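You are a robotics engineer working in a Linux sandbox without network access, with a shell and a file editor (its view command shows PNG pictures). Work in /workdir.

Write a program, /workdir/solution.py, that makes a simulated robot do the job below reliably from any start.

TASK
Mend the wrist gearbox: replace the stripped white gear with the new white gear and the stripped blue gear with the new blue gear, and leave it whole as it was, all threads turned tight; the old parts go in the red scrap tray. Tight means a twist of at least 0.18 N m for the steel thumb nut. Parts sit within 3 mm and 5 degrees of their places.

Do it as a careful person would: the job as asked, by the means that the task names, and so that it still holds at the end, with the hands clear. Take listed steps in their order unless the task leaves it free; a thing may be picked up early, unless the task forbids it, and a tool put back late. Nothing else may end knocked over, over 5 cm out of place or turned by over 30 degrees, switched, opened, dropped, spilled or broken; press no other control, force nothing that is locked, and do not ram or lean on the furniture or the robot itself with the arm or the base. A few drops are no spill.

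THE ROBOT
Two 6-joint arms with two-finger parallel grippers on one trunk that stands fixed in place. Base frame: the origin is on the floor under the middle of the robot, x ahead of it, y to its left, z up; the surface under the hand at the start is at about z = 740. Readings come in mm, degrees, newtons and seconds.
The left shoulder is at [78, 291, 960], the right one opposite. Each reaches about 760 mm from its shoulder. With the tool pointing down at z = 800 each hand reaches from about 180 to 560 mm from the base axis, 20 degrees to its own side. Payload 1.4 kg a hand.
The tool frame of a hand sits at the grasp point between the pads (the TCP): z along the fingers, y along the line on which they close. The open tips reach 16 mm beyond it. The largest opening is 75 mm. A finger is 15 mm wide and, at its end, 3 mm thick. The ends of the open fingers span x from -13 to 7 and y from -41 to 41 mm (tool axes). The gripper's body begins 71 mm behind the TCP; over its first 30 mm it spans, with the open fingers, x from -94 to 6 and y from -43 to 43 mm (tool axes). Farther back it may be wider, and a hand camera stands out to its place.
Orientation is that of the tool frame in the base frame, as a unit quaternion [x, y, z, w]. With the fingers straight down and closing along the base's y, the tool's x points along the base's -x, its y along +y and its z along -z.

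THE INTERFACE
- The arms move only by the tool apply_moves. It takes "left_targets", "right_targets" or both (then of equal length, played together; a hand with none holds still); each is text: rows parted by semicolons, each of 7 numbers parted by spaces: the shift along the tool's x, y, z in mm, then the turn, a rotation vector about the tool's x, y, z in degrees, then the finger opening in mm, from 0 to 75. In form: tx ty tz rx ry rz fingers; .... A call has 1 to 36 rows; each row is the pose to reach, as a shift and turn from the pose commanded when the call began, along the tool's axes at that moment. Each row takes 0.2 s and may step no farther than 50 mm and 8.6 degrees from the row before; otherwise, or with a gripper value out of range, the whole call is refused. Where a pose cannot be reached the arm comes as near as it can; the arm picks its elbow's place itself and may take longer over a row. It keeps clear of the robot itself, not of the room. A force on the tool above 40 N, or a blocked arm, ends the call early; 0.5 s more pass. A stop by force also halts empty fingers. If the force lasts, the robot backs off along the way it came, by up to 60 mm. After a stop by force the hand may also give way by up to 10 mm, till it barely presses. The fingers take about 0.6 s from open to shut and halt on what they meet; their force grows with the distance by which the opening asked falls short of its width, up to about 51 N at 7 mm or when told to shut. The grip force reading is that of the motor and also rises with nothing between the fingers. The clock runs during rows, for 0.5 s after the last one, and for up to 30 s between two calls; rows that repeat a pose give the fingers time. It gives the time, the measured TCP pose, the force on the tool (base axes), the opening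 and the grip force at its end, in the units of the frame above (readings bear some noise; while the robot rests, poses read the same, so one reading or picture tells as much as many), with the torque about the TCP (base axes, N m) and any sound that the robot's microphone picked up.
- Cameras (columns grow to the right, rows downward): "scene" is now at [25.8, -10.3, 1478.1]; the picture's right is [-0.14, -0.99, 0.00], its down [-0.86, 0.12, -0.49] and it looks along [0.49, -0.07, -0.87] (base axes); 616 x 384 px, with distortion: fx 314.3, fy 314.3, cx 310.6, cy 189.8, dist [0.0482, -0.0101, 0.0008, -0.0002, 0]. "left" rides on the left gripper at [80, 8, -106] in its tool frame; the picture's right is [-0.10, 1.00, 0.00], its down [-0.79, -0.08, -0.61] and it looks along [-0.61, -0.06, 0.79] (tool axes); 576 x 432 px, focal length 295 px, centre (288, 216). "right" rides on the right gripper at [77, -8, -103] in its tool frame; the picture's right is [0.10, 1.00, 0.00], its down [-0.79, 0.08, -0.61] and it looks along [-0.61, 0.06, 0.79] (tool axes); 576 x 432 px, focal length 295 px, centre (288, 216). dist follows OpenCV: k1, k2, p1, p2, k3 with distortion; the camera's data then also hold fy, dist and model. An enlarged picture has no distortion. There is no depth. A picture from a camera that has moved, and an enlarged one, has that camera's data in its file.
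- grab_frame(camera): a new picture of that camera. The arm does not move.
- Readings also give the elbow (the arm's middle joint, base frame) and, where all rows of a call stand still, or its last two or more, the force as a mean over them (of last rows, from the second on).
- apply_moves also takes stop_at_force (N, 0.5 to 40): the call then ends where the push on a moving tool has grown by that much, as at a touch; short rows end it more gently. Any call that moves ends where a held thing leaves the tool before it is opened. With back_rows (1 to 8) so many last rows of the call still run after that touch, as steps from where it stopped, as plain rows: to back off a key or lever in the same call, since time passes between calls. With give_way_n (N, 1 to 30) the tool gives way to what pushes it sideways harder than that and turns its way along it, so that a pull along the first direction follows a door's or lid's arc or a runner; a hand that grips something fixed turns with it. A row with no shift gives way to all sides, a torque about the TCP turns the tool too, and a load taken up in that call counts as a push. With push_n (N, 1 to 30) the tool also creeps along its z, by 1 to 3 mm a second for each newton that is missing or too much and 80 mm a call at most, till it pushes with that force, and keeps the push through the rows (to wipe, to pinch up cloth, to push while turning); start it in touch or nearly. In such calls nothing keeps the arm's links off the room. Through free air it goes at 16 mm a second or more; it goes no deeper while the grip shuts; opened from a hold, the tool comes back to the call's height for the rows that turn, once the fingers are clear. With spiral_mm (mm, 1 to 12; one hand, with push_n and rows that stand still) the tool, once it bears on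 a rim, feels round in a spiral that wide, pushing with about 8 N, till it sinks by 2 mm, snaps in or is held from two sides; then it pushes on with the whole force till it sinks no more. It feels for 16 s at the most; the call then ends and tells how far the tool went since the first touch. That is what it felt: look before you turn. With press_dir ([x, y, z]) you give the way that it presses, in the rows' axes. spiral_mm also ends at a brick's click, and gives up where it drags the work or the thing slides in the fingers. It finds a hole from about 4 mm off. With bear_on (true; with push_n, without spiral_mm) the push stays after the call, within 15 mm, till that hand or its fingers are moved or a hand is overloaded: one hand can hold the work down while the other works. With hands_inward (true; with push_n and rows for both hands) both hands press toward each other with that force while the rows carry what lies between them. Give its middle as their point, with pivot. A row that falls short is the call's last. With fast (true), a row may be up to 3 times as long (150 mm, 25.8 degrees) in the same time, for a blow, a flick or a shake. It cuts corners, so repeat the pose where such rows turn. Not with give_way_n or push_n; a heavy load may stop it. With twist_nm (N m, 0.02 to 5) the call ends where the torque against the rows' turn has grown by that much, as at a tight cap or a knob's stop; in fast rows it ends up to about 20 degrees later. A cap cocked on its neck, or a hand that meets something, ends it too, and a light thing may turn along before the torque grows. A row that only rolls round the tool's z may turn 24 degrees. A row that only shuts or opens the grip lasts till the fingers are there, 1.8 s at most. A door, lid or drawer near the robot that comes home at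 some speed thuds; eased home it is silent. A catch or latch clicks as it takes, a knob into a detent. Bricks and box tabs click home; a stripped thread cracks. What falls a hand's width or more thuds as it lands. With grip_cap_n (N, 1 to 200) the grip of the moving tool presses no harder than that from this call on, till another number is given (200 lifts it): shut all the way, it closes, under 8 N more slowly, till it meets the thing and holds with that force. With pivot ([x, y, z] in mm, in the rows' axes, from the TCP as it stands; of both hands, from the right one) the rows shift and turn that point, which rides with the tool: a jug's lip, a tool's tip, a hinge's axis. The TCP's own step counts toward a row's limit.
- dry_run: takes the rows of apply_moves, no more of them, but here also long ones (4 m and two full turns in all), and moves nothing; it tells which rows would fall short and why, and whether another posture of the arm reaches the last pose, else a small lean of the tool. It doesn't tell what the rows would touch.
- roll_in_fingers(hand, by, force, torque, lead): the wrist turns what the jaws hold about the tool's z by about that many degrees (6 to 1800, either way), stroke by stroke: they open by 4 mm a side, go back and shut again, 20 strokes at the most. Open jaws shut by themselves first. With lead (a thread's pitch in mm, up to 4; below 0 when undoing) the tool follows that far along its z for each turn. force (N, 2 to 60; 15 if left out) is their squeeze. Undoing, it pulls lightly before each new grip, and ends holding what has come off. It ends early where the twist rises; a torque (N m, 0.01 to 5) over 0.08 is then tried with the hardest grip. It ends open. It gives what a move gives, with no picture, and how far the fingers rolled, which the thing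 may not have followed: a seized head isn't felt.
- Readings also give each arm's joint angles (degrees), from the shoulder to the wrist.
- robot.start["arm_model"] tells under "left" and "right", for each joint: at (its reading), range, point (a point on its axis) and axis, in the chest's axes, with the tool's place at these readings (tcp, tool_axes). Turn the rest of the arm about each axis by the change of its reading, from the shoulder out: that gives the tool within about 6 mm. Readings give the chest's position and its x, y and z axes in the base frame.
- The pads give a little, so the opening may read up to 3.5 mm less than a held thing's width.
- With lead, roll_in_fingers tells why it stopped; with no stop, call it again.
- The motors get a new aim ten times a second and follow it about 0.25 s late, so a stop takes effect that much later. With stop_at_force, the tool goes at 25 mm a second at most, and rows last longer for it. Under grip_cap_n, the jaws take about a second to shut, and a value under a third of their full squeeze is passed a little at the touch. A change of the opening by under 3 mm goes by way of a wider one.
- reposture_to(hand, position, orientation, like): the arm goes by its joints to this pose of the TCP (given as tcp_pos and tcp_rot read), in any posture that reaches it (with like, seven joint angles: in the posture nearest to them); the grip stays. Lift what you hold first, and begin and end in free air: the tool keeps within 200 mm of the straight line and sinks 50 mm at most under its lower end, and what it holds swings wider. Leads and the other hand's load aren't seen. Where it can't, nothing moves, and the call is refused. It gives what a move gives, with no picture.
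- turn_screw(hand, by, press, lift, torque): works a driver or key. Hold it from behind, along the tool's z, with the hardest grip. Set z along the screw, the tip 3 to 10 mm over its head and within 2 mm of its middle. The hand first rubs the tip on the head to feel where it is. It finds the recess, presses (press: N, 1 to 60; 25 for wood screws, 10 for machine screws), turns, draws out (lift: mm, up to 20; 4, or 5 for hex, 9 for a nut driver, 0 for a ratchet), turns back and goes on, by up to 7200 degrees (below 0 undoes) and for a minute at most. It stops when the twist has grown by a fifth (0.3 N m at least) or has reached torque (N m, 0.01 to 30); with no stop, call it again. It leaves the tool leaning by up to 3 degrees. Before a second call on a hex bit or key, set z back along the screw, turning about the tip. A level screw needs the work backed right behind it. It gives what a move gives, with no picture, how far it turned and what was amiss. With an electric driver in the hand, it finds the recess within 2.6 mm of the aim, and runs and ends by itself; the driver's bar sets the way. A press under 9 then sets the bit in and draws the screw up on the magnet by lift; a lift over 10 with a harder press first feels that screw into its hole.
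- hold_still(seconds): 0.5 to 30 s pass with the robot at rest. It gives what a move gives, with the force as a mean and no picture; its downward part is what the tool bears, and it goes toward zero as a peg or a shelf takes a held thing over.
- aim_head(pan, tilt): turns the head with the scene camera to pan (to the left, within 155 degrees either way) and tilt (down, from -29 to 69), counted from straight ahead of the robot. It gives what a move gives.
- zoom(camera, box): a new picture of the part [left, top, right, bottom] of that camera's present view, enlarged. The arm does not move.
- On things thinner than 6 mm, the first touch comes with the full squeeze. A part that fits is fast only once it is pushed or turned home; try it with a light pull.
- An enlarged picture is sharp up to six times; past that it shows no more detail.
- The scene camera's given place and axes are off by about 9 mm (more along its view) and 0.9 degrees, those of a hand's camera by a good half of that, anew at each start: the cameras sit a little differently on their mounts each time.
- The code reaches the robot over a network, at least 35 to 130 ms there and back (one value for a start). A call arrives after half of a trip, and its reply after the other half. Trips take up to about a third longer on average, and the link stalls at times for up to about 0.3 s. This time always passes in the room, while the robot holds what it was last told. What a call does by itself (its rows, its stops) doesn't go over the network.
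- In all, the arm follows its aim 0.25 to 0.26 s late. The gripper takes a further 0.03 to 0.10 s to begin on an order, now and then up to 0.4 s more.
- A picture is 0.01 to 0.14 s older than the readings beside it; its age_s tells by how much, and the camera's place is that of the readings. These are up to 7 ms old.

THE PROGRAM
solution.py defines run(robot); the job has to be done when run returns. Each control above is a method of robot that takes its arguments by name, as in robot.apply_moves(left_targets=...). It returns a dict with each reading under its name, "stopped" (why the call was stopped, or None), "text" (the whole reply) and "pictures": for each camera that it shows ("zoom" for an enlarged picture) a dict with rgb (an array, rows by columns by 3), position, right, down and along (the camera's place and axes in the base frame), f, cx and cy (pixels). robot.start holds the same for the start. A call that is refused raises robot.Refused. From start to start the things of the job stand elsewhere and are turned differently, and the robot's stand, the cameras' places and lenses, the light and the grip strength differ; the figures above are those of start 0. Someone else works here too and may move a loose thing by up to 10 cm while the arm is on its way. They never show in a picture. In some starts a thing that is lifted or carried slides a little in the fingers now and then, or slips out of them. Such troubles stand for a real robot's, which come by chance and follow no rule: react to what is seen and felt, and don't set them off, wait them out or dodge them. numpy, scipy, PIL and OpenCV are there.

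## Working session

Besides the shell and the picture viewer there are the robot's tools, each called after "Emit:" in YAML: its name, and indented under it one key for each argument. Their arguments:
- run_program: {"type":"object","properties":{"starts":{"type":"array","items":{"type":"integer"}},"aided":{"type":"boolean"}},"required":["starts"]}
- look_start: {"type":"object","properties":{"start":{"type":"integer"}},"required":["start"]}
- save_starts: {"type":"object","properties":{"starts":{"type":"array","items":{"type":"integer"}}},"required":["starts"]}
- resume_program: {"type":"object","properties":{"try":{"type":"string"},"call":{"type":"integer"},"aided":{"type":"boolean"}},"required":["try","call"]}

Start 0 reads:
clock: 0.0
left_tcp_pos: [293.9, 157.5, 1000.3]
left_tcp_rot: [0.002, 1.0, -0.002, -0.001]
left_ft_force: [-0.5, 0.3, -0.4]
left_moment: [0.03, 0.01, -0.01]
left_opening: 75.1
left_finger_force: 0.1
left_joint angles: [27.1, 8.9, 0.0, 90.4, 80.7, 89.8, 26.8]
left_elbow: [114.0, 272.1, 1221.1]
right_tcp_pos: [260.5, -83.0, 1000.2]
right_tcp_rot: [-0.001, 1.0, -0.001, 0.0]
right_ft_force: [-0.6, -0.9, -0.1]
right_moment: [-0.01, 0.01, 0.02]
right_opening: 75.1
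right_finger_force: 0.1
right_joint angles: [41.6, 12.2, 0.0, 86.4, 81.4, 90.1, 41.5]
right_elbow: [117.1, -250.0, 1218.1]
chest position: [-0.0, -0.1, 960.1]
chest axes: [[1.0, 0.0, 0.0], [0.0, 1.0, 0.0], [0.0, 0.0, 1.0]]
head pan, tilt: [-8.2, 60.3]
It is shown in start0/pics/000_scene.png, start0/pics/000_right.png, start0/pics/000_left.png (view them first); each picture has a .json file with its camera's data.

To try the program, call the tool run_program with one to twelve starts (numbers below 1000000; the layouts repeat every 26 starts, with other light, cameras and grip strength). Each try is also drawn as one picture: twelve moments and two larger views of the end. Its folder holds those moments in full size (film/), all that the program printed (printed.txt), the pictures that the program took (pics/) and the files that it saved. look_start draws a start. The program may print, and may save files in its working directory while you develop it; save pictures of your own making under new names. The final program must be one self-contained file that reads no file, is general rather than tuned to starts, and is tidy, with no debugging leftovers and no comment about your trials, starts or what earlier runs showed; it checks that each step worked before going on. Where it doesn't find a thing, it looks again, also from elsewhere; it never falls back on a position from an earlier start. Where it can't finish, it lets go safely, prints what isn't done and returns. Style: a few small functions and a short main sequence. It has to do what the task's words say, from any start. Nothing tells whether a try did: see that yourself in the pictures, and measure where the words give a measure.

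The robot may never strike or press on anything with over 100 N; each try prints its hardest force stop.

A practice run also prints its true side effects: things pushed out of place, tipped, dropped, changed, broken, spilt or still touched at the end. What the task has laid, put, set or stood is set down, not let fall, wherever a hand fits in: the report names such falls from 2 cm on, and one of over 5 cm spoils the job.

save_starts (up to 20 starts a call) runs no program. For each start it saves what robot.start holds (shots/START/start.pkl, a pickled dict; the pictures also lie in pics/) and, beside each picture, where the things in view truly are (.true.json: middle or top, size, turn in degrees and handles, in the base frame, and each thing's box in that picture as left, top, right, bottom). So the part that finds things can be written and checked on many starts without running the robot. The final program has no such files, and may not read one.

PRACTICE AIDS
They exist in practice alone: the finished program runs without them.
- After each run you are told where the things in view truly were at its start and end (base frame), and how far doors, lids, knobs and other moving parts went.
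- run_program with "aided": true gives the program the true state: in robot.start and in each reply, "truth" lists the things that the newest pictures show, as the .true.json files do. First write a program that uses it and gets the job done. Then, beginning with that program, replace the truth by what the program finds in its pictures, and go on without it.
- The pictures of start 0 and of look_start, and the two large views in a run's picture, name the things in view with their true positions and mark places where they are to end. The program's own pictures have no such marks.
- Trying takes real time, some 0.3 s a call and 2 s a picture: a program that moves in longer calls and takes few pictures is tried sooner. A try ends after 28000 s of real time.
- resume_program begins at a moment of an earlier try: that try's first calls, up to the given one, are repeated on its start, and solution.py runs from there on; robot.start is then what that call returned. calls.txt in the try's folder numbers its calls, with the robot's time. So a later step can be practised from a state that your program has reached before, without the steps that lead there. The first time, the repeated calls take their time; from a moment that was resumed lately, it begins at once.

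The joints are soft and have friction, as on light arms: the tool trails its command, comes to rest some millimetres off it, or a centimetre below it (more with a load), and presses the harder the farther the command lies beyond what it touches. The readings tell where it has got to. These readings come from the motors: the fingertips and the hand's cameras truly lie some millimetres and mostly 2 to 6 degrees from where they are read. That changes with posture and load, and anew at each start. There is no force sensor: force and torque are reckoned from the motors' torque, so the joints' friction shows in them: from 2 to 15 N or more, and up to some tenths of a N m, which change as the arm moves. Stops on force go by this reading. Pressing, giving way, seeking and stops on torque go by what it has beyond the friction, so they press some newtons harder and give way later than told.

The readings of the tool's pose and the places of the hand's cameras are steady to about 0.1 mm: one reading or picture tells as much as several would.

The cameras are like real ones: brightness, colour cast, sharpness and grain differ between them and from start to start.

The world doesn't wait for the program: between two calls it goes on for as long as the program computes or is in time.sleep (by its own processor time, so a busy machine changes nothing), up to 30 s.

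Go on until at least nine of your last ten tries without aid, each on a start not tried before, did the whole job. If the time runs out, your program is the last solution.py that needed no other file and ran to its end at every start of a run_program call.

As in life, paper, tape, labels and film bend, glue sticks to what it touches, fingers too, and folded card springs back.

```bash
cd /workdir; ls -laR . | head -50; cat start0/pics/*.json; nproc; free -g; python3 -V; pip list 2>/dev/null
```

```text
.:
total 16
drwxr-xr-x  4 agent agent 4096 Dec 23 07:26 .
drwxr-xr-x 22 root  root  4096 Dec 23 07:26 ..
drwxr-xr-x  2 agent agent 4096 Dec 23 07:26 pics
drwxr-xr-x  3 agent agent 4096 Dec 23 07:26 start0

./pics:
total 8
drwxr-xr-x 2 agent agent 4096 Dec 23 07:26 .
drwxr-xr-x 4 agent agent 4096 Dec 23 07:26 ..

./start0:
total 12
drwxr-xr-x 3 agent agent 4096 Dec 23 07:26 .
drwxr-xr-x 4 agent agent 4096 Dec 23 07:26 ..
drwxr-xr-x 2 agent agent 4096 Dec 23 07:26 pics

./start0/pics:
total 896
drwxr-xr-x 2 agent agent   4096 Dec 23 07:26 .
drwxr-xr-x 3 agent agent   4096 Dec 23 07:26 ..
-rw-r--r-- 1 agent agent    195 Jan  1  1970 000_left.json
-rw-r--r-- 1 agent agent 268881 Jan  1  1970 000_left.png
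-rw-r--r-- 1 agent agent    194 Jan  1  1970 000_right.json
-rw-r--r-- 1 agent agent 295289 Jan  1  1970 000_right.png
-rw-r--r-- 1 agent agent    274 Jan  1  1970 000_scene.json
-rw-r--r-- 1 agent agent 327381 Jan  1  1970 000_scene.png
{"position": [215.1, 165.8, 1105.8], "right": [0.1038, 0.9946, -0.0047], "down": [0.787, -0.0792, 0.6119], "along": [0.6081, -0.0672, -0.791], "f": 295.2, "cx": 288.0, "cy": 216.0, "age_s": 0.12}{"position": [182.7, -90.8, 1102.9], "right": [-0.0961, 0.9953, -0.002], "down": [0.7866, 0.0771, 0.6127], "along": [0.61, 0.0573, -0.7903], "f": 295.2, "cx": 288.0, "cy": 216.0, "age_s": 0.113}{"position": [25.8, -10.3, 1478.1], "right": [-0.142, -0.9899, 0.0], "down": [-0.8601, 0.1234, -0.4949], "along": [0.4899, -0.0703, -0.8689], "f": 314.3, "cx": 310.6, "cy": 189.8, "fy": 314.3, "dist": [0.0482, -0.0101, 0.0008, -0.0002, 0], "model": "radial", "age_s": 0.096}2
               total        used        free      shared  buff/cache   available
Mem:               3           0           3           0           0           3
Swap:              0           0           0
Python 3.13.15
```

View /workdir/start0/pics/000_scene.png

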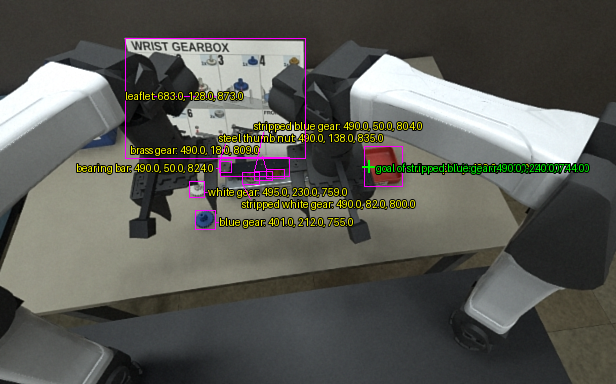

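View /workdir/start0/pics/000_right.png

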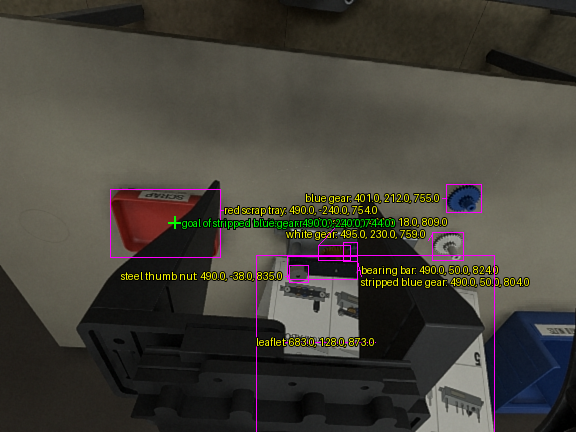

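View /workdir/start0/pics/000_left.png

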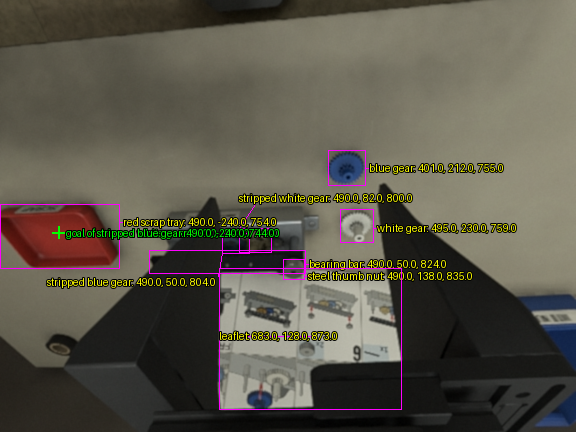

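Emit:
save_starts:
  starts: [0,1,2,3,4,5,6,7,8,9,10,11,12,13,14,15,16,17,18,19]

```text
shots/0: start.pkl, pics/000_scene.true.json, pics/000_right.true.json, pics/000_left.true.json
shots/1: start.pkl, pics/000_scene.true.json, pics/000_right.true.json, pics/000_left.true.json
shots/2: start.pkl, pics/000_scene.true.json, pics/000_right.true.json, pics/000_left.true.json
shots/3: start.pkl, pics/000_scene.true.json, pics/000_right.true.json, pics/000_left.true.json
shots/4: start.pkl, pics/000_scene.true.json, pics/000_right.true.json, pics/000_left.true.json
shots/5: start.pkl, pics/000_scene.true.json, pics/000_right.true.json, pics/000_left.true.json
shots/6: start.pkl, pics/000_scene.true.json, pics/000_right.true.json, pics/000_left.true.json
shots/7: start.pkl, pics/000_scene.true.json, pics/000_right.true.json, pics/000_left.true.json
shots/8: start.pkl, pics/000_scene.true.json, pics/000_right.true.json, pics/000_left.true.json
shots/9: start.pkl, pics/000_scene.true.json, pics/000_right.true.json, pics/000_left.true.json
shots/10: start.pkl, pics/000_scene.true.json, pics/000_right.true.json, pics/000_left.true.json
shots/11: start.pkl, pics/000_scene.true.json, pics/000_right.true.json, pics/000_left.true.json
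shots/12: start.pkl, pics/000_scene.true.json, pics/000_right.true.json, pics/000_left.true.json
shots/13: start.pkl, pics/000_scene.true.json, pics/000_right.true.json, pics/000_left.true.json
shots/14: start.pkl, pics/000_scene.true.json, pics/000_right.true.json, pics/000_left.true.json
shots/15: start.pkl, pics/000_scene.true.json, pics/000_right.true.json, pics/000_left.true.json
shots/16: start.pkl, pics/000_scene.true.json, pics/000_right.true.json, pics/000_left.true.json
shots/17: start.pkl, pics/000_scene.true.json, pics/000_right.true.json, pics/000_left.true.json
shots/18: start.pkl, pics/000_scene.true.json, pics/000_right.true.json, pics/000_left.true.json
shots/19: start.pkl, pics/000_scene.true.json, pics/000_right.true.json, pics/000_left.true.json
```

Emit:
look_start:
  start: 1

```text
clock: 0.0
left_tcp_pos: [270.6, 42.9, 1000.0]
left_tcp_rot: [0.002, 1.0, 0.0, 0.002]
left_ft_force: [-1.2, -0.4, 0.2]
left_moment: [0.05, -0.03, 0.01]
left_opening: 75.1
left_finger_force: 0.1
left_joint angles: [45.4, 20.2, 0.0, 76.1, 83.6, 90.2, 45.2]
left_elbow: [138.0, 221.0, 1208.0]
right_tcp_pos: [325.0, -224.0, 1000.0]
right_tcp_rot: [-0.001, 1.0, 0.002, 0.001]
right_ft_force: [-0.3, 0.3, 0.0]
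right_moment: [0.05, -0.03, -0.03]
right_opening: 75.1
right_finger_force: 0.0
right_joint angles: [13.7, 10.1, 0.0, 89.0, 80.8, 89.8, 13.6]
right_elbow: [123.8, -284.0, 1220.1]
chest position: [-0.1, 0.1, 960.1]
chest axes: [[1.0, -0.0004, 0.0], [0.0004, 1.0, 0.0], [0.0, 0.0, 1.0]]
head pan, tilt: [-13.9, 51.0]
pictures: runs/002_start1/pics/000_scene.png, runs/002_start1/pics/000_right.png, runs/002_start1/pics/000_left.png
```

```bash
cd /workdir; ls . runs shots shots/0 shots/0/pics; cat shots/0/pics/000_scene.true.json; echo; cat shots/1/pics/000_scene.true.json; python3 -c "
import pickle
d=pickle.load(open('shots/0/start.pkl','rb'))
for k,v in d.items():
    if k!='pictures': print(k, v)
print({k:{a:(b if a!='rgb' else b.shape) for a,b in v.items()} for k,v in d['pictures'].items()})
"; python3 -c "import cv2,scipy,numpy,PIL;print(cv2.__version__,scipy.__version__,numpy.__version__,PIL.__version__)"; python3 -c "import matplotlib"; python3 -c "import torch"; python3 -c "import sklearn"; which gcc g++
```

```text
.:
pics
runs
shots
start0

runs:
002_start1

shots:
0
1
10
11
12
13
14
15
16
17
18
19
2
3
4
5
6
7
8
9

shots/0:
pics
start.pkl

shots/0/pics:
000_left.json
000_left.png
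000_left.true.json
000_right.json
000_right.png
000_right.true.json
000_scene.json
000_scene.png
000_scene.true.json
{"time_s": 0.0, "things": [{"name": "white gear", "centre": [495.0, 230.0, 759.0], "size": [48.0, 48.0, 38.0], "yaw": -79.0, "tilt": 0, "foot_top_z": [740.0, 778.0], "box": [189, 181, 204, 197]}, {"name": "blue gear", "centre": [401.0, 212.0, 755.0], "size": [48.0, 48.0, 29.0], "yaw": -150.0, "tilt": 0, "foot_top_z": [740.0, 769.0], "box": [195, 210, 215, 229]}, {"name": "brass gear", "centre": [490.0, 18.0, 809.0], "size": [48.0, 48.0, 20.0], "yaw": -90.0, "tilt": 0, "foot_top_z": [799.0, 819.0], "box": [266, 169, 284, 178]}, {"name": "bearing bar", "centre": [490.0, 50.0, 824.0], "size": [204.0, 30.0, 8.0], "yaw": -90.0, "tilt": 0, "foot_top_z": [820.0, 828.0], "box": [220, 157, 289, 176]}, {"name": "steel thumb nut", "centre": [490.0, 138.0, 835.0], "size": [26.0, 26.0, 15.0], "yaw": -90.0, "tilt": 0, "foot_top_z": [828.0, 843.0], "box": [219, 161, 231, 172]}, {"name": "steel thumb nut", "centre": [490.0, -38.0, 835.0], "size": [26.0, 26.0, 15.0], "yaw": -90.0, "tilt": 0, "foot_top_z": [828.0, 843.0]}, {"name": "stripped white gear", "centre": [490.0, 82.0, 800.0], "size": [48.0, 48.0, 38.0], "yaw": -90.0, "tilt": 0, "foot_top_z": [781.0, 819.0], "box": [242, 172, 259, 184]}, {"name": "stripped blue gear", "centre": [490.0, 50.0, 804.0], "size": [48.0, 48.0, 29.0], "yaw": -90.0, "tilt": 0, "foot_top_z": [790.0, 819.0], "box": [254, 171, 272, 180]}, {"name": "red scrap tray", "top": [490.0, -240.0, 744.0], "size": [140.0, 100.0], "yaw": -90.0}, {"name": "red scrap tray", "centre": [490.0, -240.0, 754.0], "size": [150.0, 110.0, 28.0], "yaw": -90.0, "tilt": 0, "foot_top_z": [740.0, 768.0], "box": [364, 146, 402, 186]}, {"name": "leaflet", "centre": [683.0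, 128.0, 873.0], "size": [420.0, 193.0, 265.0], "yaw": -99.0, "tilt": 0, "foot_top_z": [740.0, 1005.0], "box": [125, 38, 305, 158]}]}
{"time_s": 0.0, "things": [{"name": "white gear", "centre": [398.0, 24.0, 759.0], "size": [48.0, 48.0, 38.0], "yaw": -134.0, "tilt": 0, "foot_top_z": [740.0, 778.0], "box": [266, 242, 280, 256]}, {"name": "blue gear", "centre": [575.0, -83.0, 755.0], "size": [48.0, 48.0, 29.0], "yaw": 101.0, "tilt": 0, "foot_top_z": [740.0, 769.0], "box": [288, 197, 300, 206]}, {"name": "brass gear", "centre": [490.0, -132.0, 809.0], "size": [48.0, 48.0, 20.0], "yaw": -90.0, "tilt": 0, "foot_top_z": [799.0, 819.0], "box": [305, 208, 318, 215]}, {"name": "bearing bar", "centre": [490.0, -100.0, 824.0], "size": [204.0, 30.0, 8.0], "yaw": -90.0, "tilt": 0, "foot_top_z": [820.0, 828.0], "box": [279, 199, 331, 216]}, {"name": "steel thumb nut", "centre": [490.0, -12.0, 835.0], "size": [26.0, 26.0, 15.0], "yaw": -90.0, "tilt": 0, "foot_top_z": [828.0, 843.0]}, {"name": "steel thumb nut", "centre": [490.0, -188.0, 835.0], "size": [26.0, 26.0, 15.0], "yaw": -90.0, "tilt": 0, "foot_top_z": [828.0, 843.0], "box": [323, 196, 330, 204]}, {"name": "stripped white gear", "centre": [490.0, -69.0, 800.0], "size": [48.0, 48.0, 38.0], "yaw": -90.0, "tilt": 0, "foot_top_z": [781.0, 819.0], "box": [287, 213, 299, 222]}, {"name": "stripped blue gear", "centre": [490.0, -100.0, 804.0], "size": [48.0, 48.0, 29.0], "yaw": -90.0, "tilt": 0, "foot_top_z": [790.0, 819.0], "box": [295, 211, 308, 218]}, {"name": "red scrap tray", "top": [490.0, -390.0, 744.0], "size": [140.0, 100.0], "yaw": -90.0}, {"name": "red scrap tray", "centre": [490.0, -390.0, 754.0], "size": [150.0, 110.0, 28.0], "yaw": -90.0, "tilt": 0, "foot_top_z": [740.0, 768.0], "box": [353, 192, 396, 219]}]}stopped None
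text clock: 0.0
left_tcp_pos: [293.9, 157.5, 1000.3]
left_tcp_rot: [0.002, 1.0, -0.002, -0.001]
left_ft_force: [-0.5, 0.3, -0.4]
left_moment: [0.03, 0.01, -0.01]
left_opening: 75.1
left_finger_force: 0.1
left_joint angles: [27.1, 8.9, 0.0, 90.4, 80.7, 89.8, 26.8]
left_elbow: [114.0, 272.1, 1221.1]
right_tcp_pos: [260.5, -83.0, 1000.2]
right_tcp_rot: [-0.001, 1.0, -0.001, 0.0]
right_ft_force: [-0.6, -0.9, -0.1]
right_moment: [-0.01, 0.01, 0.02]
right_opening: 75.1
right_finger_force: 0.1
right_joint angles: [41.6, 12.2, 0.0, 86.4, 81.4, 90.1, 41.5]
right_elbow: [117.1, -250.0, 1218.1]
chest position: [-0.0, -0.1, 960.1]
chest axes: [[1.0, 0.0, 0.0], [0.0, 1.0, 0.0], [0.0, 0.0, 1.0]]
head pan, tilt: [-8.2, 60.3]
clock 0.0
left_tcp_pos [293.9, 157.5, 1000.3]
left_tcp_rot [0.002, 1.0, -0.002, -0.001]
left_ft_force [-0.5, 0.3, -0.4]
left_moment [0.03, 0.01, -0.01]
left_opening 75.1
left_finger_force 0.1
left_joint angles [27.1, 8.9, 0.0, 90.4, 80.7, 89.8, 26.8]
left_elbow [114.0, 272.1, 1221.1]
right_tcp_pos [260.5, -83.0, 1000.2]
right_tcp_rot [-0.001, 1.0, -0.001, 0.0]
right_ft_force [-0.6, -0.9, -0.1]
right_moment [-0.01, 0.01, 0.02]
right_opening 75.1
right_finger_force 0.1
right_joint angles [41.6, 12.2, 0.0, 86.4, 81.4, 90.1, 41.5]
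right_elbow [117.1, -250.0, 1218.1]
chest position [-0.0, -0.1, 960.1]
chest axes [[1.0, 0.0, 0.0], [0.0, 1.0, 0.0], [0.0, 0.0, 1.0]]
head pan, tilt [-8.2, 60.3]
arm_model {'left': {'at': [27.05, 8.91, 0.0, 90.37, 80.69, 89.76, 26.83], 'range': [[-148.0, 173.0], [-88.0, 118.0], [0.0, 0.0], [2.0, 175.0], [-88.0, 88.0], [2.0, 178.0], [-118.0, 118.0]], 'point': [[60.0, 300.0, -40.9], [77.8, 290.9, 0.0], [77.8, 290.9, 0.0], [114.2, 272.3, 260.8], [338.2, 157.9, 280.5], [373.4, 140.0, 206.5], [338.2, 157.8, 171.2]], 'axis': [[0.0, 0.0, -1.0], [0.4548, 0.8906, 0.0], [0.0, 0.0, 0.0], [0.4548, 0.8906, 0.0], [0.4548, 0.8906, 0.0], [0.8906, -0.4548, 0.0004], [0.0016, 0.004, 1.0]], 'slides': [False, False, False, False, False, False, False], 'tcp': [294.0, 157.4, 40.3], 'tool_axes': [[-1.0, 0.0039, 0.0015], [0.0039, 1.0, -0.004], [-0.0016, -0.004, -1.0]]}, 'right': {'at': [41.6, 12.23, 0.0, 86.42, 81.39, 90.07, 41.54], 'range': [[-148.0, 173.0], [-88.0, 118.0], [0.0, 0.0], [2.0, 175.0], [-88.0, 88.0], [2.0, 178.0], [-118.0, 118.0]], 'point': [[60.0, -300.0, -40.9], [74.9, -286.7, 0.0], [74.9, -286.7, 0.0], [116.8, -249.6, 258.0], [304.6, -82.8, 280.5], [334.1, -56.6, 206.5], [304.6, -82.9, 171.2]], 'axis': [[0.0, 0.0, 1.0], [-0.664, 0.7478, 0.0], [0.0, 0.0, 0.0], [-0.664, 0.7478, 0.0], [-0.664, 0.7478, 0.0], [-0.7478, -0.664, 0.0006], [0.0003, -0.0013, -1.0]], 'slides': [False, False, False, False, False, False, False], 'tcp': [260.6, -83.1, 40.2], 'tool_axes': [[-1.0, -0.0011, -0.0003], [-0.0011, 1.0, -0.0013], [0.0003, -0.0013, -1.0]]}}
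{'scene': {'position': array([  25.8,  -10.3, 1478.1]), 'right': array([-0.142 , -0.9899,  0.    ]), 'down': array([-0.8601,  0.1234, -0.4949]), 'along': array([ 0.4899, -0.0703, -0.8689]), 'f': 314.3, 'cx': 310.6, 'cy': 189.8, 'fy': 314.3, 'dist': array([ 0.0482, -0.0101,  0.0008, -0.0002,  0.    ]), 'model': 'radial', 'age_s': 0.096, 'rgb': (384, 616, 3)}, 'right': {'position': array([ 182.7,  -90.8, 1102.9]), 'right': array([-0.0961,  0.9953, -0.002 ]), 'down': array([0.7866, 0.0771, 0.6127]), 'along': array([ 0.61  ,  0.0573, -0.7903]), 'f': 295.2, 'cx': 288.0, 'cy': 216.0, 'age_s': 0.113, 'rgb': (432, 576, 3)}, 'left': {'position': array([ 215.1,  165.8, 1105.8]), 'right': array([ 0.1038,  0.9946, -0.0047]), 'down': array([ 0.787 , -0.0792,  0.6119]), 'along': array([ 0.6081, -0.0672, -0.791 ]), 'f': 295.2, 'cx': 288.0, 'cy': 216.0, 'age_s': 0.12, 'rgb': (432, 576, 3)}}
4.12.0 1.16.1 2.3.5 12.3.0Traceback (most recent call last):
  File "<string>", line 1, in <module>
    import matplotlib
ModuleNotFoundError: No module named 'matplotlib'
Traceback (most recent call last):
  File "<string>", line 1, in <module>
    import torch
ModuleNotFoundError: No module named 'torch'
Traceback (most recent call last):
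  File "<string>", line 1, in <module>
    import sklearn
ModuleNotFoundError: No module named 'sklearn'
which: no gcc in (/usr/local/sbin:/usr/local/bin:/usr/sbin:/usr/bin:/sbin:/bin)
which: no g++ in (/usr/local/sbin:/usr/local/bin:/usr/sbin:/usr/bin:/sbin:/bin)
```

View /workdir/runs/002_start1/pics/000_scene.png

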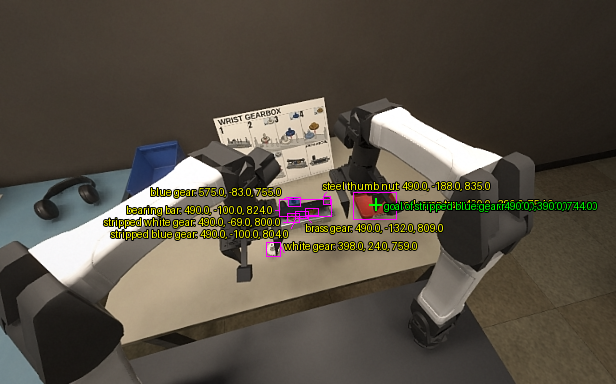

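Emit:
save_starts:
  starts: [20,21,22,23,24,25,26,27,28,29,30,31,32,33,34,35,36,37,38,39]

```text
shots/20: start.pkl, pics/000_scene.true.json, pics/000_right.true.json, pics/000_left.true.json
shots/21: start.pkl, pics/000_scene.true.json, pics/000_right.true.json, pics/000_left.true.json
shots/22: start.pkl, pics/000_scene.true.json, pics/000_right.true.json, pics/000_left.true.json
shots/23: start.pkl, pics/000_scene.true.json, pics/000_right.true.json, pics/000_left.true.json
shots/24: start.pkl, pics/000_scene.true.json, pics/000_right.true.json, pics/000_left.true.json
shots/25: start.pkl, pics/000_scene.true.json, pics/000_right.true.json, pics/000_left.true.json
shots/26: start.pkl, pics/000_scene.true.json, pics/000_right.true.json, pics/000_left.true.json
shots/27: start.pkl, pics/000_scene.true.json, pics/000_right.true.json, pics/000_left.true.json
shots/28: start.pkl, pics/000_scene.true.json, pics/000_right.true.json, pics/000_left.true.json
shots/29: start.pkl, pics/000_scene.true.json, pics/000_right.true.json, pics/000_left.true.json
shots/30: start.pkl, pics/000_scene.true.json, pics/000_right.true.json, pics/000_left.true.json
shots/31: start.pkl, pics/000_scene.true.json, pics/000_right.true.json, pics/000_left.true.json
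shots/32: start.pkl, pics/000_scene.true.json, pics/000_right.true.json, pics/000_left.true.json
shots/33: start.pkl, pics/000_scene.true.json, pics/000_right.true.json, pics/000_left.true.json
shots/34: start.pkl, pics/000_scene.true.json, pics/000_right.true.json, pics/000_left.true.json
shots/35: start.pkl, pics/000_scene.true.json, pics/000_right.true.json, pics/000_left.true.json
shots/36: start.pkl, pics/000_scene.true.json, pics/000_right.true.json, pics/000_left.true.json
shots/37: start.pkl, pics/000_scene.true.json, pics/000_right.true.json, pics/000_left.true.json
shots/38: start.pkl, pics/000_scene.true.json, pics/000_right.true.json, pics/000_left.true.json
shots/39: start.pkl, pics/000_scene.true.json, pics/000_right.true.json, pics/000_left.true.json
```

```bash
cd /workdir; cat > tab.py <<'E'
import json,glob,pickle,sys
for s in range(40):
    th={}
    for c in ['scene','left','right']:
        try: d=json.load(open(f'shots/{s}/pics/000_{c}.true.json'))
        except: continue
        for t in d['things']:
            if 'centre' in t: th.setdefault(t['name'],set()).add((tuple(int(x) for x in t['centre']),int(t['yaw'])))
    try: d=pickle.load(open(f'shots/{s}/start.pkl','rb'))
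    except: continue
    print(s, 'L',d['left_tcp_pos'],'R',d['right_tcp_pos'],d['head pan, tilt'],d['chest position'])
    print('   ',' | '.join(f"{k}:{list(v)}" for k,v in th.items() if k not in('stripped blue gear','steel thumb nut')))
E
python3 tab.py
```

```text
0 L [293.9, 157.5, 1000.3] R [260.5, -83.0, 1000.2] [-8.2, 60.3] [-0.0, -0.1, 960.1]
    white gear:[((495, 230, 759), -79)] | blue gear:[((401, 212, 755), -150)] | brass gear:[((490, 18, 809), -90)] | bearing bar:[((490, 50, 824), -90)] | stripped white gear:[((490, 82, 800), -90)] | red scrap tray:[((490, -240, 754), -90)] | leaflet:[((683, 128, 873), -99)]
1 L [270.6, 42.9, 1000.0] R [325.0, -224.0, 1000.0] [-13.9, 51.0] [-0.1, 0.1, 960.1]
    white gear:[((398, 24, 759), -134)] | blue gear:[((575, -83, 755), 101)] | brass gear:[((490, -132, 809), -90)] | bearing bar:[((490, -100, 824), -90)] | stripped white gear:[((490, -69, 800), -90)] | red scrap tray:[((490, -390, 754), -90)]
2 L [283.5, 426.8, 997.8] R [331.0, -215.1, 1000.2] [-4.8, 54.8] [0.1, 0.0, 960.3]
    white gear:[((370, -44, 759), -78)] | blue gear:[((467, 181, 755), 163)] | brass gear:[((490, -82, 809), -90)] | bearing bar:[((490, -50, 824), -90)] | stripped white gear:[((490, -19, 800), -90)] | red scrap tray:[((490, -340, 754), -90)]
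3 L [295.4, 155.1, 1030.3] R [262.7, -75.7, 1000.4] [3.4, 58.6] [-0.1, -0.2, 959.9]
    white gear:[((515, 283, 759), 161)] | blue gear:[((367, 131, 755), 6)] | brass gear:[((490, 18, 809), -90)] | bearing bar:[((490, 50, 824), -90)] | stripped white gear:[((490, 81, 800), -90)] | red scrap tray:[((490, -240, 754), -90)]
4 L [305.4, 136.3, 999.9] R [288.3, -169.3, 1000.2] [-0.3, 59.4] [-0.0, 0.1, 959.9]
    white gear:[((345, 274, 759), -6)] | blue gear:[((386, -2, 755), 58)] | brass gear:[((490, -82, 809), -90)] | bearing bar:[((490, -50, 824), -90)] | stripped white gear:[((490, -19, 800), -90)] | red scrap tray:[((490, -340, 754), -90)]
5 L [272.0, 15.6, 1000.7] R [287.4, -269.9, 1000.5] [-9.8, 56.7] [0.1, 0.2, 959.8]
    white gear:[((565, 20, 759), 180)] | blue gear:[((433, 227, 755), -168)] | brass gear:[((490, -182, 809), -90)] | bearing bar:[((490, -150, 824), -90)] | stripped white gear:[((490, -119, 800), -90)] | red scrap tray:[((490, -440, 754), -90)]
6 L [288.8, 167.4, 1000.3] R [267.9, -54.7, 1000.2] [11.7, 54.5] [-0.0, -0.1, 959.8]
    white gear:[((562, 266, 759), 156)] | blue gear:[((588, 352, 755), -68)] | brass gear:[((490, 18, 809), -90)] | bearing bar:[((490, 50, 824), -90)] | stripped white gear:[((490, 81, 800), -90)] | red scrap tray:[((490, -240, 754), -90)]
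7 L [287.1, 417.6, 998.3] R [302.3, -254.8, 999.9] [-11.6, 54.3] [0.0, -0.1, 960.2]
    white gear:[((461, 103, 759), 62)] | blue gear:[((462, 319, 755), 37)] | brass gear:[((490, -132, 809), -90)] | bearing bar:[((490, -100, 824), -90)] | stripped white gear:[((490, -69, 800), -90)] | red scrap tray:[((490, -390, 754), -90)]
8 L [272.5, 28.5, 1000.2] R [327.5, -221.8, 1000.1] [-10.4, 59.7] [-0.0, 0.1, 960.1]
    white gear:[((352, -94, 759), 135)] | blue gear:[((416, 302, 755), 67)] | brass gear:[((490, -132, 809), -90)] | bearing bar:[((490, -100, 824), -90)] | stripped white gear:[((490, -69, 800), -90)] | red scrap tray:[((490, -390, 754), -90)] | leaflet:[((718, -69, 873), -85)]
9 L [281.5, 178.8, 1000.4] R [311.2, -123.0, 1000.0] [-0.8, 55.5] [-0.0, -0.1, 960.0]
    white gear:[((573, 217, 759), 49)] | blue gear:[((593, 315, 755), -47)] | brass gear:[((490, 18, 809), -90)] | bearing bar:[((490, 50, 824), -90)] | stripped white gear:[((490, 81, 800), -90)] | red scrap tray:[((490, -240, 754), -90)]
10 L [256.3, 94.2, 1000.0] R [286.5, -170.3, 1026.5] [-2.2, 56.7] [-0.1, 0.1, 959.9]
    white gear:[((578, 236, 759), 122)] | blue gear:[((484, 146, 755), -49)] | brass gear:[((490, -82, 809), -90)] | bearing bar:[((490, -50, 824), -90)] | stripped white gear:[((490, -19, 800), -90)] | red scrap tray:[((490, -340, 754), -90)]
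11 L [305.3, 136.9, 1000.2] R [307.7, -129.3, 1000.6] [6.9, 58.8] [-0.3, 0.0, 960.0]
    white gear:[((381, 21, 759), -105)] | blue gear:[((416, 376, 755), -72)] | brass gear:[((490, 18, 809), -90)] | bearing bar:[((490, 50, 824), -90)] | stripped white gear:[((490, 81, 800), -90)] | red scrap tray:[((490, -240, 754), -90)] | leaflet:[((727, 140, 873), -107)]
12 L [268.0, 449.8, 998.3] R [233.6, -141.8, 1034.3] [-2.4, 55.5] [0.1, 0.0, 959.9]
    white gear:[((477, 317, 759), 132)] | blue gear:[((629, 299, 755), -179)] | brass gear:[((490, -82, 809), -90)] | bearing bar:[((490, -50, 824), -90)] | stripped white gear:[((490, -18, 800), -90)] | red scrap tray:[((490, -340, 754), -90)]
13 L [311.0, 121.0, 1000.1] R [258.8, -88.8, 1000.0] [6.1, 58.2] [-0.3, -0.0, 960.0]
    white gear:[((376, 135, 759), 57)] | blue gear:[((424, 438, 755), -95)] | brass gear:[((490, 18, 809), -90)] | bearing bar:[((490, 50, 824), -90)] | stripped white gear:[((490, 81, 800), -90)] | red scrap tray:[((490, -240, 754), -90)]
14 L [262.4, 74.8, 1000.4] R [285.4, -173.6, 1000.4] [-7.6, 57.9] [0.0, -0.0, 959.8]
    white gear:[((548, 160, 759), -65)] | blue gear:[((460, 287, 755), 70)] | brass gear:[((490, -82, 809), -90)] | bearing bar:[((490, -50, 824), -90)] | stripped white gear:[((490, -19, 800), -90)] | red scrap tray:[((490, -340, 754), -90)]
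15 L [298.4, 149.6, 1000.5] R [260.3, -83.1, 1000.4] [9.1, 57.7] [0.2, -0.0, 959.9]
    white gear:[((409, 283, 759), 119)] | blue gear:[((516, 425, 755), -116)] | brass gear:[((490, 18, 809), -90)] | bearing bar:[((490, 50, 824), -90)] | stripped white gear:[((490, 82, 800), -90)] | red scrap tray:[((490, -240, 754), -90)] | leaflet:[((697, 86, 873), -84)]
16 L [271.3, 37.7, 1000.2] R [299.7, -256.6, 1000.3] [-14.0, 51.3] [0.1, 0.1, 960.1]
    white gear:[((747, 54, 759), -3)] | blue gear:[((638, 11, 755), -126)] | brass gear:[((490, -182, 809), -90)] | bearing bar:[((490, -150, 824), -90)] | stripped white gear:[((490, -119, 800), -90)] | red scrap tray:[((490, -440, 754), -90)]
17 L [265.3, 68.9, 1000.2] R [284.7, -174.3, 1000.3] [-25.5, 58.6] [-0.1, 0.1, 960.1]
    white gear:[((410, -33, 759), 103)] | blue gear:[((592, -33, 755), -165)] | brass gear:[((490, -132, 809), -90)] | bearing bar:[((490, -100, 824), -90)] | stripped white gear:[((490, -69, 800), -90)] | red scrap tray:[((490, -390, 754), -90)]
18 L [269.9, 48.8, 999.9] R [296.2, -261.1, 1000.1] [-15.5, 57.4] [0.0, 0.1, 960.0]
    white gear:[((452, 104, 759), 108)] | blue gear:[((575, 241, 755), -177)] | brass gear:[((490, -182, 809), -90)] | bearing bar:[((490, -150, 824), -90)] | stripped white gear:[((490, -119, 800), -90)] | red scrap tray:[((490, -440, 754), -90)] | leaflet:[((700, -188, 873), -80)]
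19 L [303.9, 139.8, 1000.0] R [310.3, -123.6, 1000.2] [-9.9, 58.5] [-0.1, 0.0, 960.0]
    white gear:[((421, 277, 759), 98)] | blue gear:[((599, -116, 755), -165)] | brass gear:[((490, -82, 809), -90)] | bearing bar:[((490, -50, 824), -90)] | stripped white gear:[((490, -19, 800), -90)] | red scrap tray:[((490, -340, 754), -90)]
20 L [271.0, 37.9, 999.9] R [313.9, -239.2, 1000.4] [-11.9, 59.1] [0.1, -0.1, 959.9]
    white gear:[((428, 125, 759), 53)] | blue gear:[((348, -31, 755), -97)] | brass gear:[((490, -182, 809), -90)] | bearing bar:[((490, -150, 824), -90)] | stripped white gear:[((490, -119, 800), -90)] | red scrap tray:[((490, -440, 754), -90)] | leaflet:[((718, -149, 873), -97)]
21 L [264.4, 72.0, 1000.2] R [287.5, -169.4, 999.8] [-14.2, 61.5] [-0.0, -0.0, 959.8]
    white gear:[((384, 214, 759), -122)] | blue gear:[((373, 60, 755), -54)] | brass gear:[((490, -82, 809), -90)] | bearing bar:[((490, -50, 824), -90)] | stripped white gear:[((490, -19, 800), -90)] | red scrap tray:[((490, -340, 754), -90)] | leaflet:[((694, -160, 873), -88)]
22 L [289.9, 165.3, 1000.2] R [260.4, -85.1, 1000.1] [7.3, 57.6] [-0.0, 0.0, 959.9]
    white gear:[((583, 217, 759), 102)] | blue gear:[((575, 387, 755), -38)] | brass gear:[((490, 18, 809), -90)] | bearing bar:[((490, 50, 824), -90)] | stripped white gear:[((490, 81, 800), -90)] | red scrap tray:[((490, -240, 754), -90)]
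23 L [252.5, 102.6, 1023.7] R [293.7, -158.2, 1000.4] [-10.0, 58.6] [-0.3, 0.1, 960.0]
    white gear:[((561, 195, 759), 28)] | blue gear:[((406, 109, 755), -82)] | brass gear:[((490, -82, 809), -90)] | bearing bar:[((490, -50, 824), -90)] | stripped white gear:[((490, -19, 800), -90)] | red scrap tray:[((490, -340, 754), -90)]
24 L [252.3, 104.2, 1030.3] R [291.3, -162.9, 1000.3] [-11.1, 57.2] [0.1, 0.1, 960.1]
    white gear:[((502, 131, 759), -155)] | blue gear:[((619, 343, 755), -173)] | brass gear:[((490, -82, 809), -90)] | bearing bar:[((490, -50, 824), -90)] | stripped white gear:[((490, -19, 800), -90)] | red scrap tray:[((490, -340, 754), -90)] | leaflet:[((699, -64, 873), -91)]
25 L [326.7, 220.7, 1000.2] R [266.8, -61.1, 1000.2] [-6.4, 61.6] [0.0, 0.0, 960.0]
    white gear:[((621, 284, 759), -72)] | blue gear:[((337, 60, 755), -159)] | brass gear:[((490, 18, 809), -90)] | bearing bar:[((490, 50, 824), -90)] | stripped white gear:[((490, 81, 800), -90)] | red scrap tray:[((490, -240, 754), -90)]
26 L [305.5, 134.1, 1000.6] R [258.7, -88.1, 1000.2] [-3.3, 58.9] [-0.2, -0.0, 960.0]
    white gear:[((495, 230, 759), -79)] | blue gear:[((401, 212, 755), -150)] | brass gear:[((490, 18, 809), -90)] | bearing bar:[((490, 50, 824), -90)] | stripped white gear:[((490, 82, 800), -90)] | red scrap tray:[((490, -240, 754), -90)] | leaflet:[((683, 128, 873), -99)]
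27 L [268.8, 47.1, 1000.3] R [287.1, -170.4, 1000.1] [-16.2, 58.4] [-0.1, 0.0, 959.8]
    white gear:[((398, 24, 759), -134)] | blue gear:[((575, -83, 755), 101)] | brass gear:[((490, -132, 809), -90)] | bearing bar:[((490, -100, 824), -90)] | stripped white gear:[((490, -69, 800), -90)] | red scrap tray:[((490, -390, 754), -90)]
28 L [261.9, 80.4, 1000.1] R [317.2, -235.3, 1000.0] [-14.0, 59.4] [0.0, 0.3, 960.1]
    white gear:[((370, -44, 759), -78)] | blue gear:[((467, 181, 755), 163)] | brass gear:[((490, -82, 809), -90)] | bearing bar:[((490, -50, 824), -90)] | stripped white gear:[((490, -19, 800), -90)] | red scrap tray:[((490, -340, 754), -90)]
29 L [240.1, 479.8, 1031.7] R [268.2, -55.2, 1000.2] [-14.5, 60.6] [-0.0, -0.1, 960.0]
    white gear:[((515, 283, 759), 161)] | blue gear:[((367, 131, 755), 6)] | brass gear:[((490, 18, 809), -90)] | bearing bar:[((490, 50, 824), -90)] | stripped white gear:[((490, 81, 800), -90)] | red scrap tray:[((490, -240, 754), -90)]
30 L [265.3, 69.3, 1000.2] R [246.9, -118.2, 1033.1] [-9.5, 61.0] [-0.1, 0.1, 959.9]
    white gear:[((345, 274, 759), -6)] | blue gear:[((386, -2, 755), 58)] | brass gear:[((490, -82, 809), -90)] | bearing bar:[((490, -50, 824), -90)] | stripped white gear:[((490, -19, 800), -90)] | red scrap tray:[((490, -340, 754), -90)]
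31 L [298.0, 395.6, 997.3] R [321.1, -228.7, 1000.4] [-25.2, 55.7] [0.1, 0.0, 959.9]
    white gear:[((565, 20, 759), 180)] | blue gear:[((433, 227, 755), -168)] | brass gear:[((490, -182, 809), -90)] | bearing bar:[((490, -150, 824), -90)] | stripped white gear:[((490, -119, 800), -90)] | red scrap tray:[((490, -440, 754), -90)]
32 L [331.8, 213.6, 1000.0] R [309.5, -125.3, 1000.3] [6.2, 50.4] [-0.1, 0.1, 960.1]
    white gear:[((562, 266, 759), 156)] | blue gear:[((588, 352, 755), -68)] | brass gear:[((490, 18, 809), -90)] | bearing bar:[((490, 50, 824), -90)] | stripped white gear:[((490, 81, 800), -90)] | red scrap tray:[((490, -240, 754), -90)]
33 L [286.7, 417.7, 998.2] R [318.0, -234.3, 1000.2] [-2.3, 56.2] [0.2, -0.1, 960.1]
    white gear:[((461, 103, 759), 62)] | blue gear:[((462, 319, 755), 37)] | brass gear:[((490, -132, 809), -90)] | bearing bar:[((490, -100, 824), -90)] | stripped white gear:[((490, -69, 800), -90)] | red scrap tray:[((490, -390, 754), -90)]
34 L [266.7, 60.6, 1000.2] R [304.3, -252.6, 1000.1] [4.0, 56.6] [-0.1, 0.0, 959.9]
    white gear:[((352, -94, 759), 135)] | blue gear:[((416, 302, 755), 67)] | brass gear:[((490, -132, 809), -90)] | bearing bar:[((490, -100, 824), -90)] | stripped white gear:[((490, -69, 800), -90)] | red scrap tray:[((490, -390, 754), -90)]
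35 L [245.9, 479.4, 999.9] R [266.7, -59.1, 1000.4] [0.0, 58.8] [0.2, 0.1, 959.9]
    white gear:[((573, 217, 759), 49)] | blue gear:[((593, 315, 755), -47)] | brass gear:[((490, 18, 809), -90)] | bearing bar:[((490, 50, 824), -90)] | stripped white gear:[((490, 81, 800), -90)] | red scrap tray:[((490, -240, 754), -90)]
36 L [271.7, 444.7, 998.4] R [309.9, -126.3, 1000.5] [-2.3, 56.1] [-0.0, -0.1, 960.0]
    white gear:[((578, 236, 759), 122)] | blue gear:[((484, 146, 755), -49)] | brass gear:[((490, -82, 809), -90)] | bearing bar:[((490, -50, 824), -90)] | stripped white gear:[((490, -19, 800), -90)] | red scrap tray:[((490, -340, 754), -90)]
37 L [291.4, 163.7, 1000.1] R [304.2, -137.2, 1000.5] [-9.8, 68.8] [-0.1, -0.0, 959.9]
    white gear:[((381, 21, 759), -105)] | blue gear:[((416, 376, 755), -72)] | brass gear:[((490, 18, 809), -90)] | bearing bar:[((490, 50, 824), -90)] | stripped white gear:[((490, 81, 800), -90)] | red scrap tray:[((490, -240, 754), -90)]
38 L [268.1, 449.5, 997.7] R [293.6, -157.3, 1000.5] [-12.4, 48.5] [-0.2, 0.1, 960.2]
    white gear:[((477, 317, 759), 132)] | blue gear:[((629, 299, 755), -179)] | brass gear:[((490, -82, 809), -90)] | bearing bar:[((490, -50, 824), -90)] | stripped white gear:[((490, -19, 800), -90)] | red scrap tray:[((490, -340, 754), -90)]
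39 L [305.5, 134.7, 1000.3] R [308.2, -128.0, 1000.4] [3.5, 50.9] [-0.0, -0.1, 960.1]
    white gear:[((376, 135, 759), 57)] | blue gear:[((424, 438, 755), -95)] | brass gear:[((490, 18, 809), -90)] | bearing bar:[((490, 50, 824), -90)] | stripped white gear:[((490, 81, 800), -90)] | red scrap tray:[((490, -240, 754), -90)]
```

```bash
cd /workdir; mkdir -p dev; cat > solution.py <<'E'
import numpy as np
from scipy.spatial.transform import Rotation as Rot

def run(robot):
    r = robot.start
    print({k:v for k,v in r.items() if k not in ('pictures','text','arm_model')})
    r = robot.reposture_to(hand='left', position=[250,480,1000], orientation=[0,1,0,0])
    print(r['text'])
    r = robot.reposture_to(hand='right', position=[250,-420,1000], orientation=[0,1,0,0])
    print(r['text'])
    r = robot.aim_head(pan=8, tilt=48)
    print(r['text'], r['pictures'].keys())
    p = r['pictures']['scene']
    def px(P):
        d=np.array(P)-p['position']
        return p['cx']+p['f']*d@p['right']/(d@p['along']), p['cy']+p['f']*d@p['down']/(d@p['along'])
    u,v=px([683,128,873])
    z=robot.zoom(camera='scene', box=[int(u-100),int(v-65),int(u+100),int(v+65)])
    print(z['text'], {k:(v if k!='rgb' else v.shape) for k,v in z['pictures']['zoom'].items()})
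    for du in (-45,45):
        for dv in (-28,28):
            robot.zoom(camera='scene', box=[int(u+du-52),int(v+dv-33),int(u+du+52),int(v+dv+33)])
    u,v=px([490,50,800])
    robot.zoom(camera='scene', box=[int(u-65),int(v-40),int(u+65),int(v+40)])
E
```

```text
(no output)
```

Emit:
run_program:
  starts: [0]
  aided: true

```text
start 0: the program crashed; ended at 5 s after 3 calls; force stops 0; side effects: none; picture: runs/004_start0/film.png
truly, at the start (base frame, mm): white gear middle [495.0, 230.0, 759.0], turned -79.0 degrees; blue gear middle [401.0, 212.0, 755.0], turned -150.0 degrees; brass gear middle [490.0, 18.0, 809.0], turned -90.0 degrees; bearing bar middle [490.0, 50.0, 824.0], turned -90.0 degrees; steel thumb nut middle [490.0, 138.0, 835.0], turned -90.0 degrees; steel thumb nut middle [490.0, -38.0, 835.0], turned -90.0 degrees; stripped white gear middle [490.0, 82.0, 800.0], turned -90.0 degrees; stripped blue gear middle [490.0, 50.0, 804.0], turned -90.0 degrees; red scrap tray top [490.0, -240.0, 744.0], turned -90.0 degrees; red scrap tray middle [490.0, -240.0, 754.0], turned -90.0 degrees; leaflet middle [683.0, 128.0, 873.0], turned -99.0 degrees
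truly, at the end (base frame, mm): white gear middle [495.0, 230.0, 759.0], turned -79.0 degrees; blue gear middle [401.0, 212.0, 755.0], turned -150.0 degrees; brass gear middle [490.0, 18.0, 809.0], turned -90.0 degrees; bearing bar middle [490.0, 50.0, 824.0], turned -90.0 degrees; steel thumb nut middle [490.0, 138.0, 835.0], turned -90.0 degrees; steel thumb nut middle [490.0, -38.0, 835.0], turned -90.0 degrees; stripped white gear middle [490.0, 82.0, 800.0], turned -90.0 degrees; stripped blue gear middle [490.0, 50.0, 804.0], turned -90.0 degrees; red scrap tray top [490.0, -240.0, 744.0], turned -90.0 degrees; red scrap tray middle [490.0, -240.0, 754.0], turned -90.0 degrees
5, 999.4]
left_tcp_rot: [0.002, 1.0, 0.002, -0.002]
left_ft_force: [-1.0, -0.1, -1.7]
left_moment: [-0.02, 0.03, 0.03]
left_opening: 75.1
left_finger_force: 0.1
left_joint angles: [-37.6, 5.3, 0.0, 94.6, 80.1, 90.3, -37.8]
left_elbow: [95.0, 327.0, 1223.1]
right_tcp_pos: [260.5, -82.9, 1000.2]
right_tcp_rot: [-0.001, 1.0, -0.001, 0.0]
right_ft_force: [-0.6, 0.3, -0.1]
right_moment: [-0.01, 0.01, 0.01]
right_opening: 75.1
right_finger_force: 0.2
right_joint angles: [41.6, 12.2, 0.0, 86.4, 81.4, 90.1, 41.5]
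right_elbow: [117.1, -250.0, 1218.1]
chest position: [-0.0, -0.1, 960.1]
chest axes: [[1.0, 0.0001, 0.0], [-0.0001, 1.0, 0.0], [0.0, 0.0, 1.0]]
head pan, tilt: [-8.2, 60.3]
clock: 3.1
left_tcp_pos: [250.2, 480.9, 999.5]
left_tcp_rot: [0.002, 1.0, 0.001, -0.002]
left_ft_force: [0.1, 0.3, -0.3]
left_moment: [0.07, -0.04, 0.02]
left_opening: 75.1
left_finger_force: 0.1
left_joint angles: [-37.6, 5.3, 0.0, 94.6, 80.2, 90.1, -37.7]
left_elbow: [95.0, 327.0, 1223.1]
right_tcp_pos: [250.7, -421.3, 1000.0]
right_tcp_rot: [0.001, 1.0, -0.004, 0.001]
right_ft_force: [3.3, -0.8, 1.2]
right_moment: [-0.05, 0.0, -0.03]
right_opening: 75.1
right_finger_force: 0.1
right_joint angles: [-27.0, -1.9, 0.0, 101.9, 79.6, 90.4, -27.0]
right_elbow: [70.0, -304.8, 1223.9]
chest position: [-0.0, -0.1, 960.1]
chest axes: [[1.0, -0.0001, 0.0], [0.0001, 1.0, 0.0], [0.0, 0.0, 1.0]]
head pan, tilt: [-8.2, 60.3]
clock: 4.4
left_tcp_pos: [250.2, 480.9, 999.6]
left_tcp_rot: [0.002, 1.0, 0.001, -0.001]
left_ft_force: [1.0, 0.4, 0.0]
left_moment: [0.05, -0.02, 0.02]
left_opening: 75.1
left_finger_force: 0.0
left_joint angles: [-37.6, 5.3, 0.0, 94.6, 80.2, 90.1, -37.7]
left_elbow: [95.0, 327.0, 1223.1]
right_tcp_pos: [250.6, -421.1, 999.9]
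right_tcp_rot: [0.001, 1.0, -0.004, 0.0]
right_ft_force: [1.8, -0.8, 0.5]
right_moment: [-0.02, 0.0, -0.04]
right_opening: 75.1
right_finger_force: 0.1
right_joint angles: [-27.0, -1.8, 0.0, 101.9, 79.7, 90.4, -26.9]
right_elbow: [70.0, -304.8, 1223.9]
chest position: [-0.0, -0.1, 960.1]
chest axes: [[1.0, 0.0, 0.0], [0.0, 1.0, 0.0], [0.0, 0.0, 1.0]]
head pan, tilt: [7.9, 48.0] dict_keys([])
Traceback (most recent call last):
  File "solution.py", line 13, in run
    p = r['pictures']['scene']
        ~~~~~~~~~~~~~^^^^^^^^^
KeyError: 'scene'
```

```bash
cd /workdir; sed -i "s/    print(r\['text'\], r\['pictures'\].keys())/    r = robot.grab_frame(camera='scene'); print(r['text'], r.keys())/" solution.py; sed -i "/^    print(r\['text'\])$/d" solution.py; cat solution.py
```

```text
import numpy as np
from scipy.spatial.transform import Rotation as Rot

def run(robot):
    r = robot.start
    print({k:v for k,v in r.items() if k not in ('pictures','text','arm_model')})
    r = robot.reposture_to(hand='left', position=[250,480,1000], orientation=[0,1,0,0])
    r = robot.reposture_to(hand='right', position=[250,-420,1000], orientation=[0,1,0,0])
    r = robot.aim_head(pan=8, tilt=48)
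    r = robot.grab_frame(camera='scene'); print(r['text'], r.keys())
    p = r['pictures']['scene']
    def px(P):
        d=np.array(P)-p['position']
        return p['cx']+p['f']*d@p['right']/(d@p['along']), p['cy']+p['f']*d@p['down']/(d@p['along'])
    u,v=px([683,128,873])
    z=robot.zoom(camera='scene', box=[int(u-100),int(v-65),int(u+100),int(v+65)])
    print(z['text'], {k:(v if k!='rgb' else v.shape) for k,v in z['pictures']['zoom'].items()})
    for du in (-45,45):
        for dv in (-28,28):
            robot.zoom(camera='scene', box=[int(u+du-52),int(v+dv-33),int(u+du+52),int(v+dv+33)])
    u,v=px([490,50,800])
    robot.zoom(camera='scene', box=[int(u-65),int(v-40),int(u+65),int(v+40)])
```

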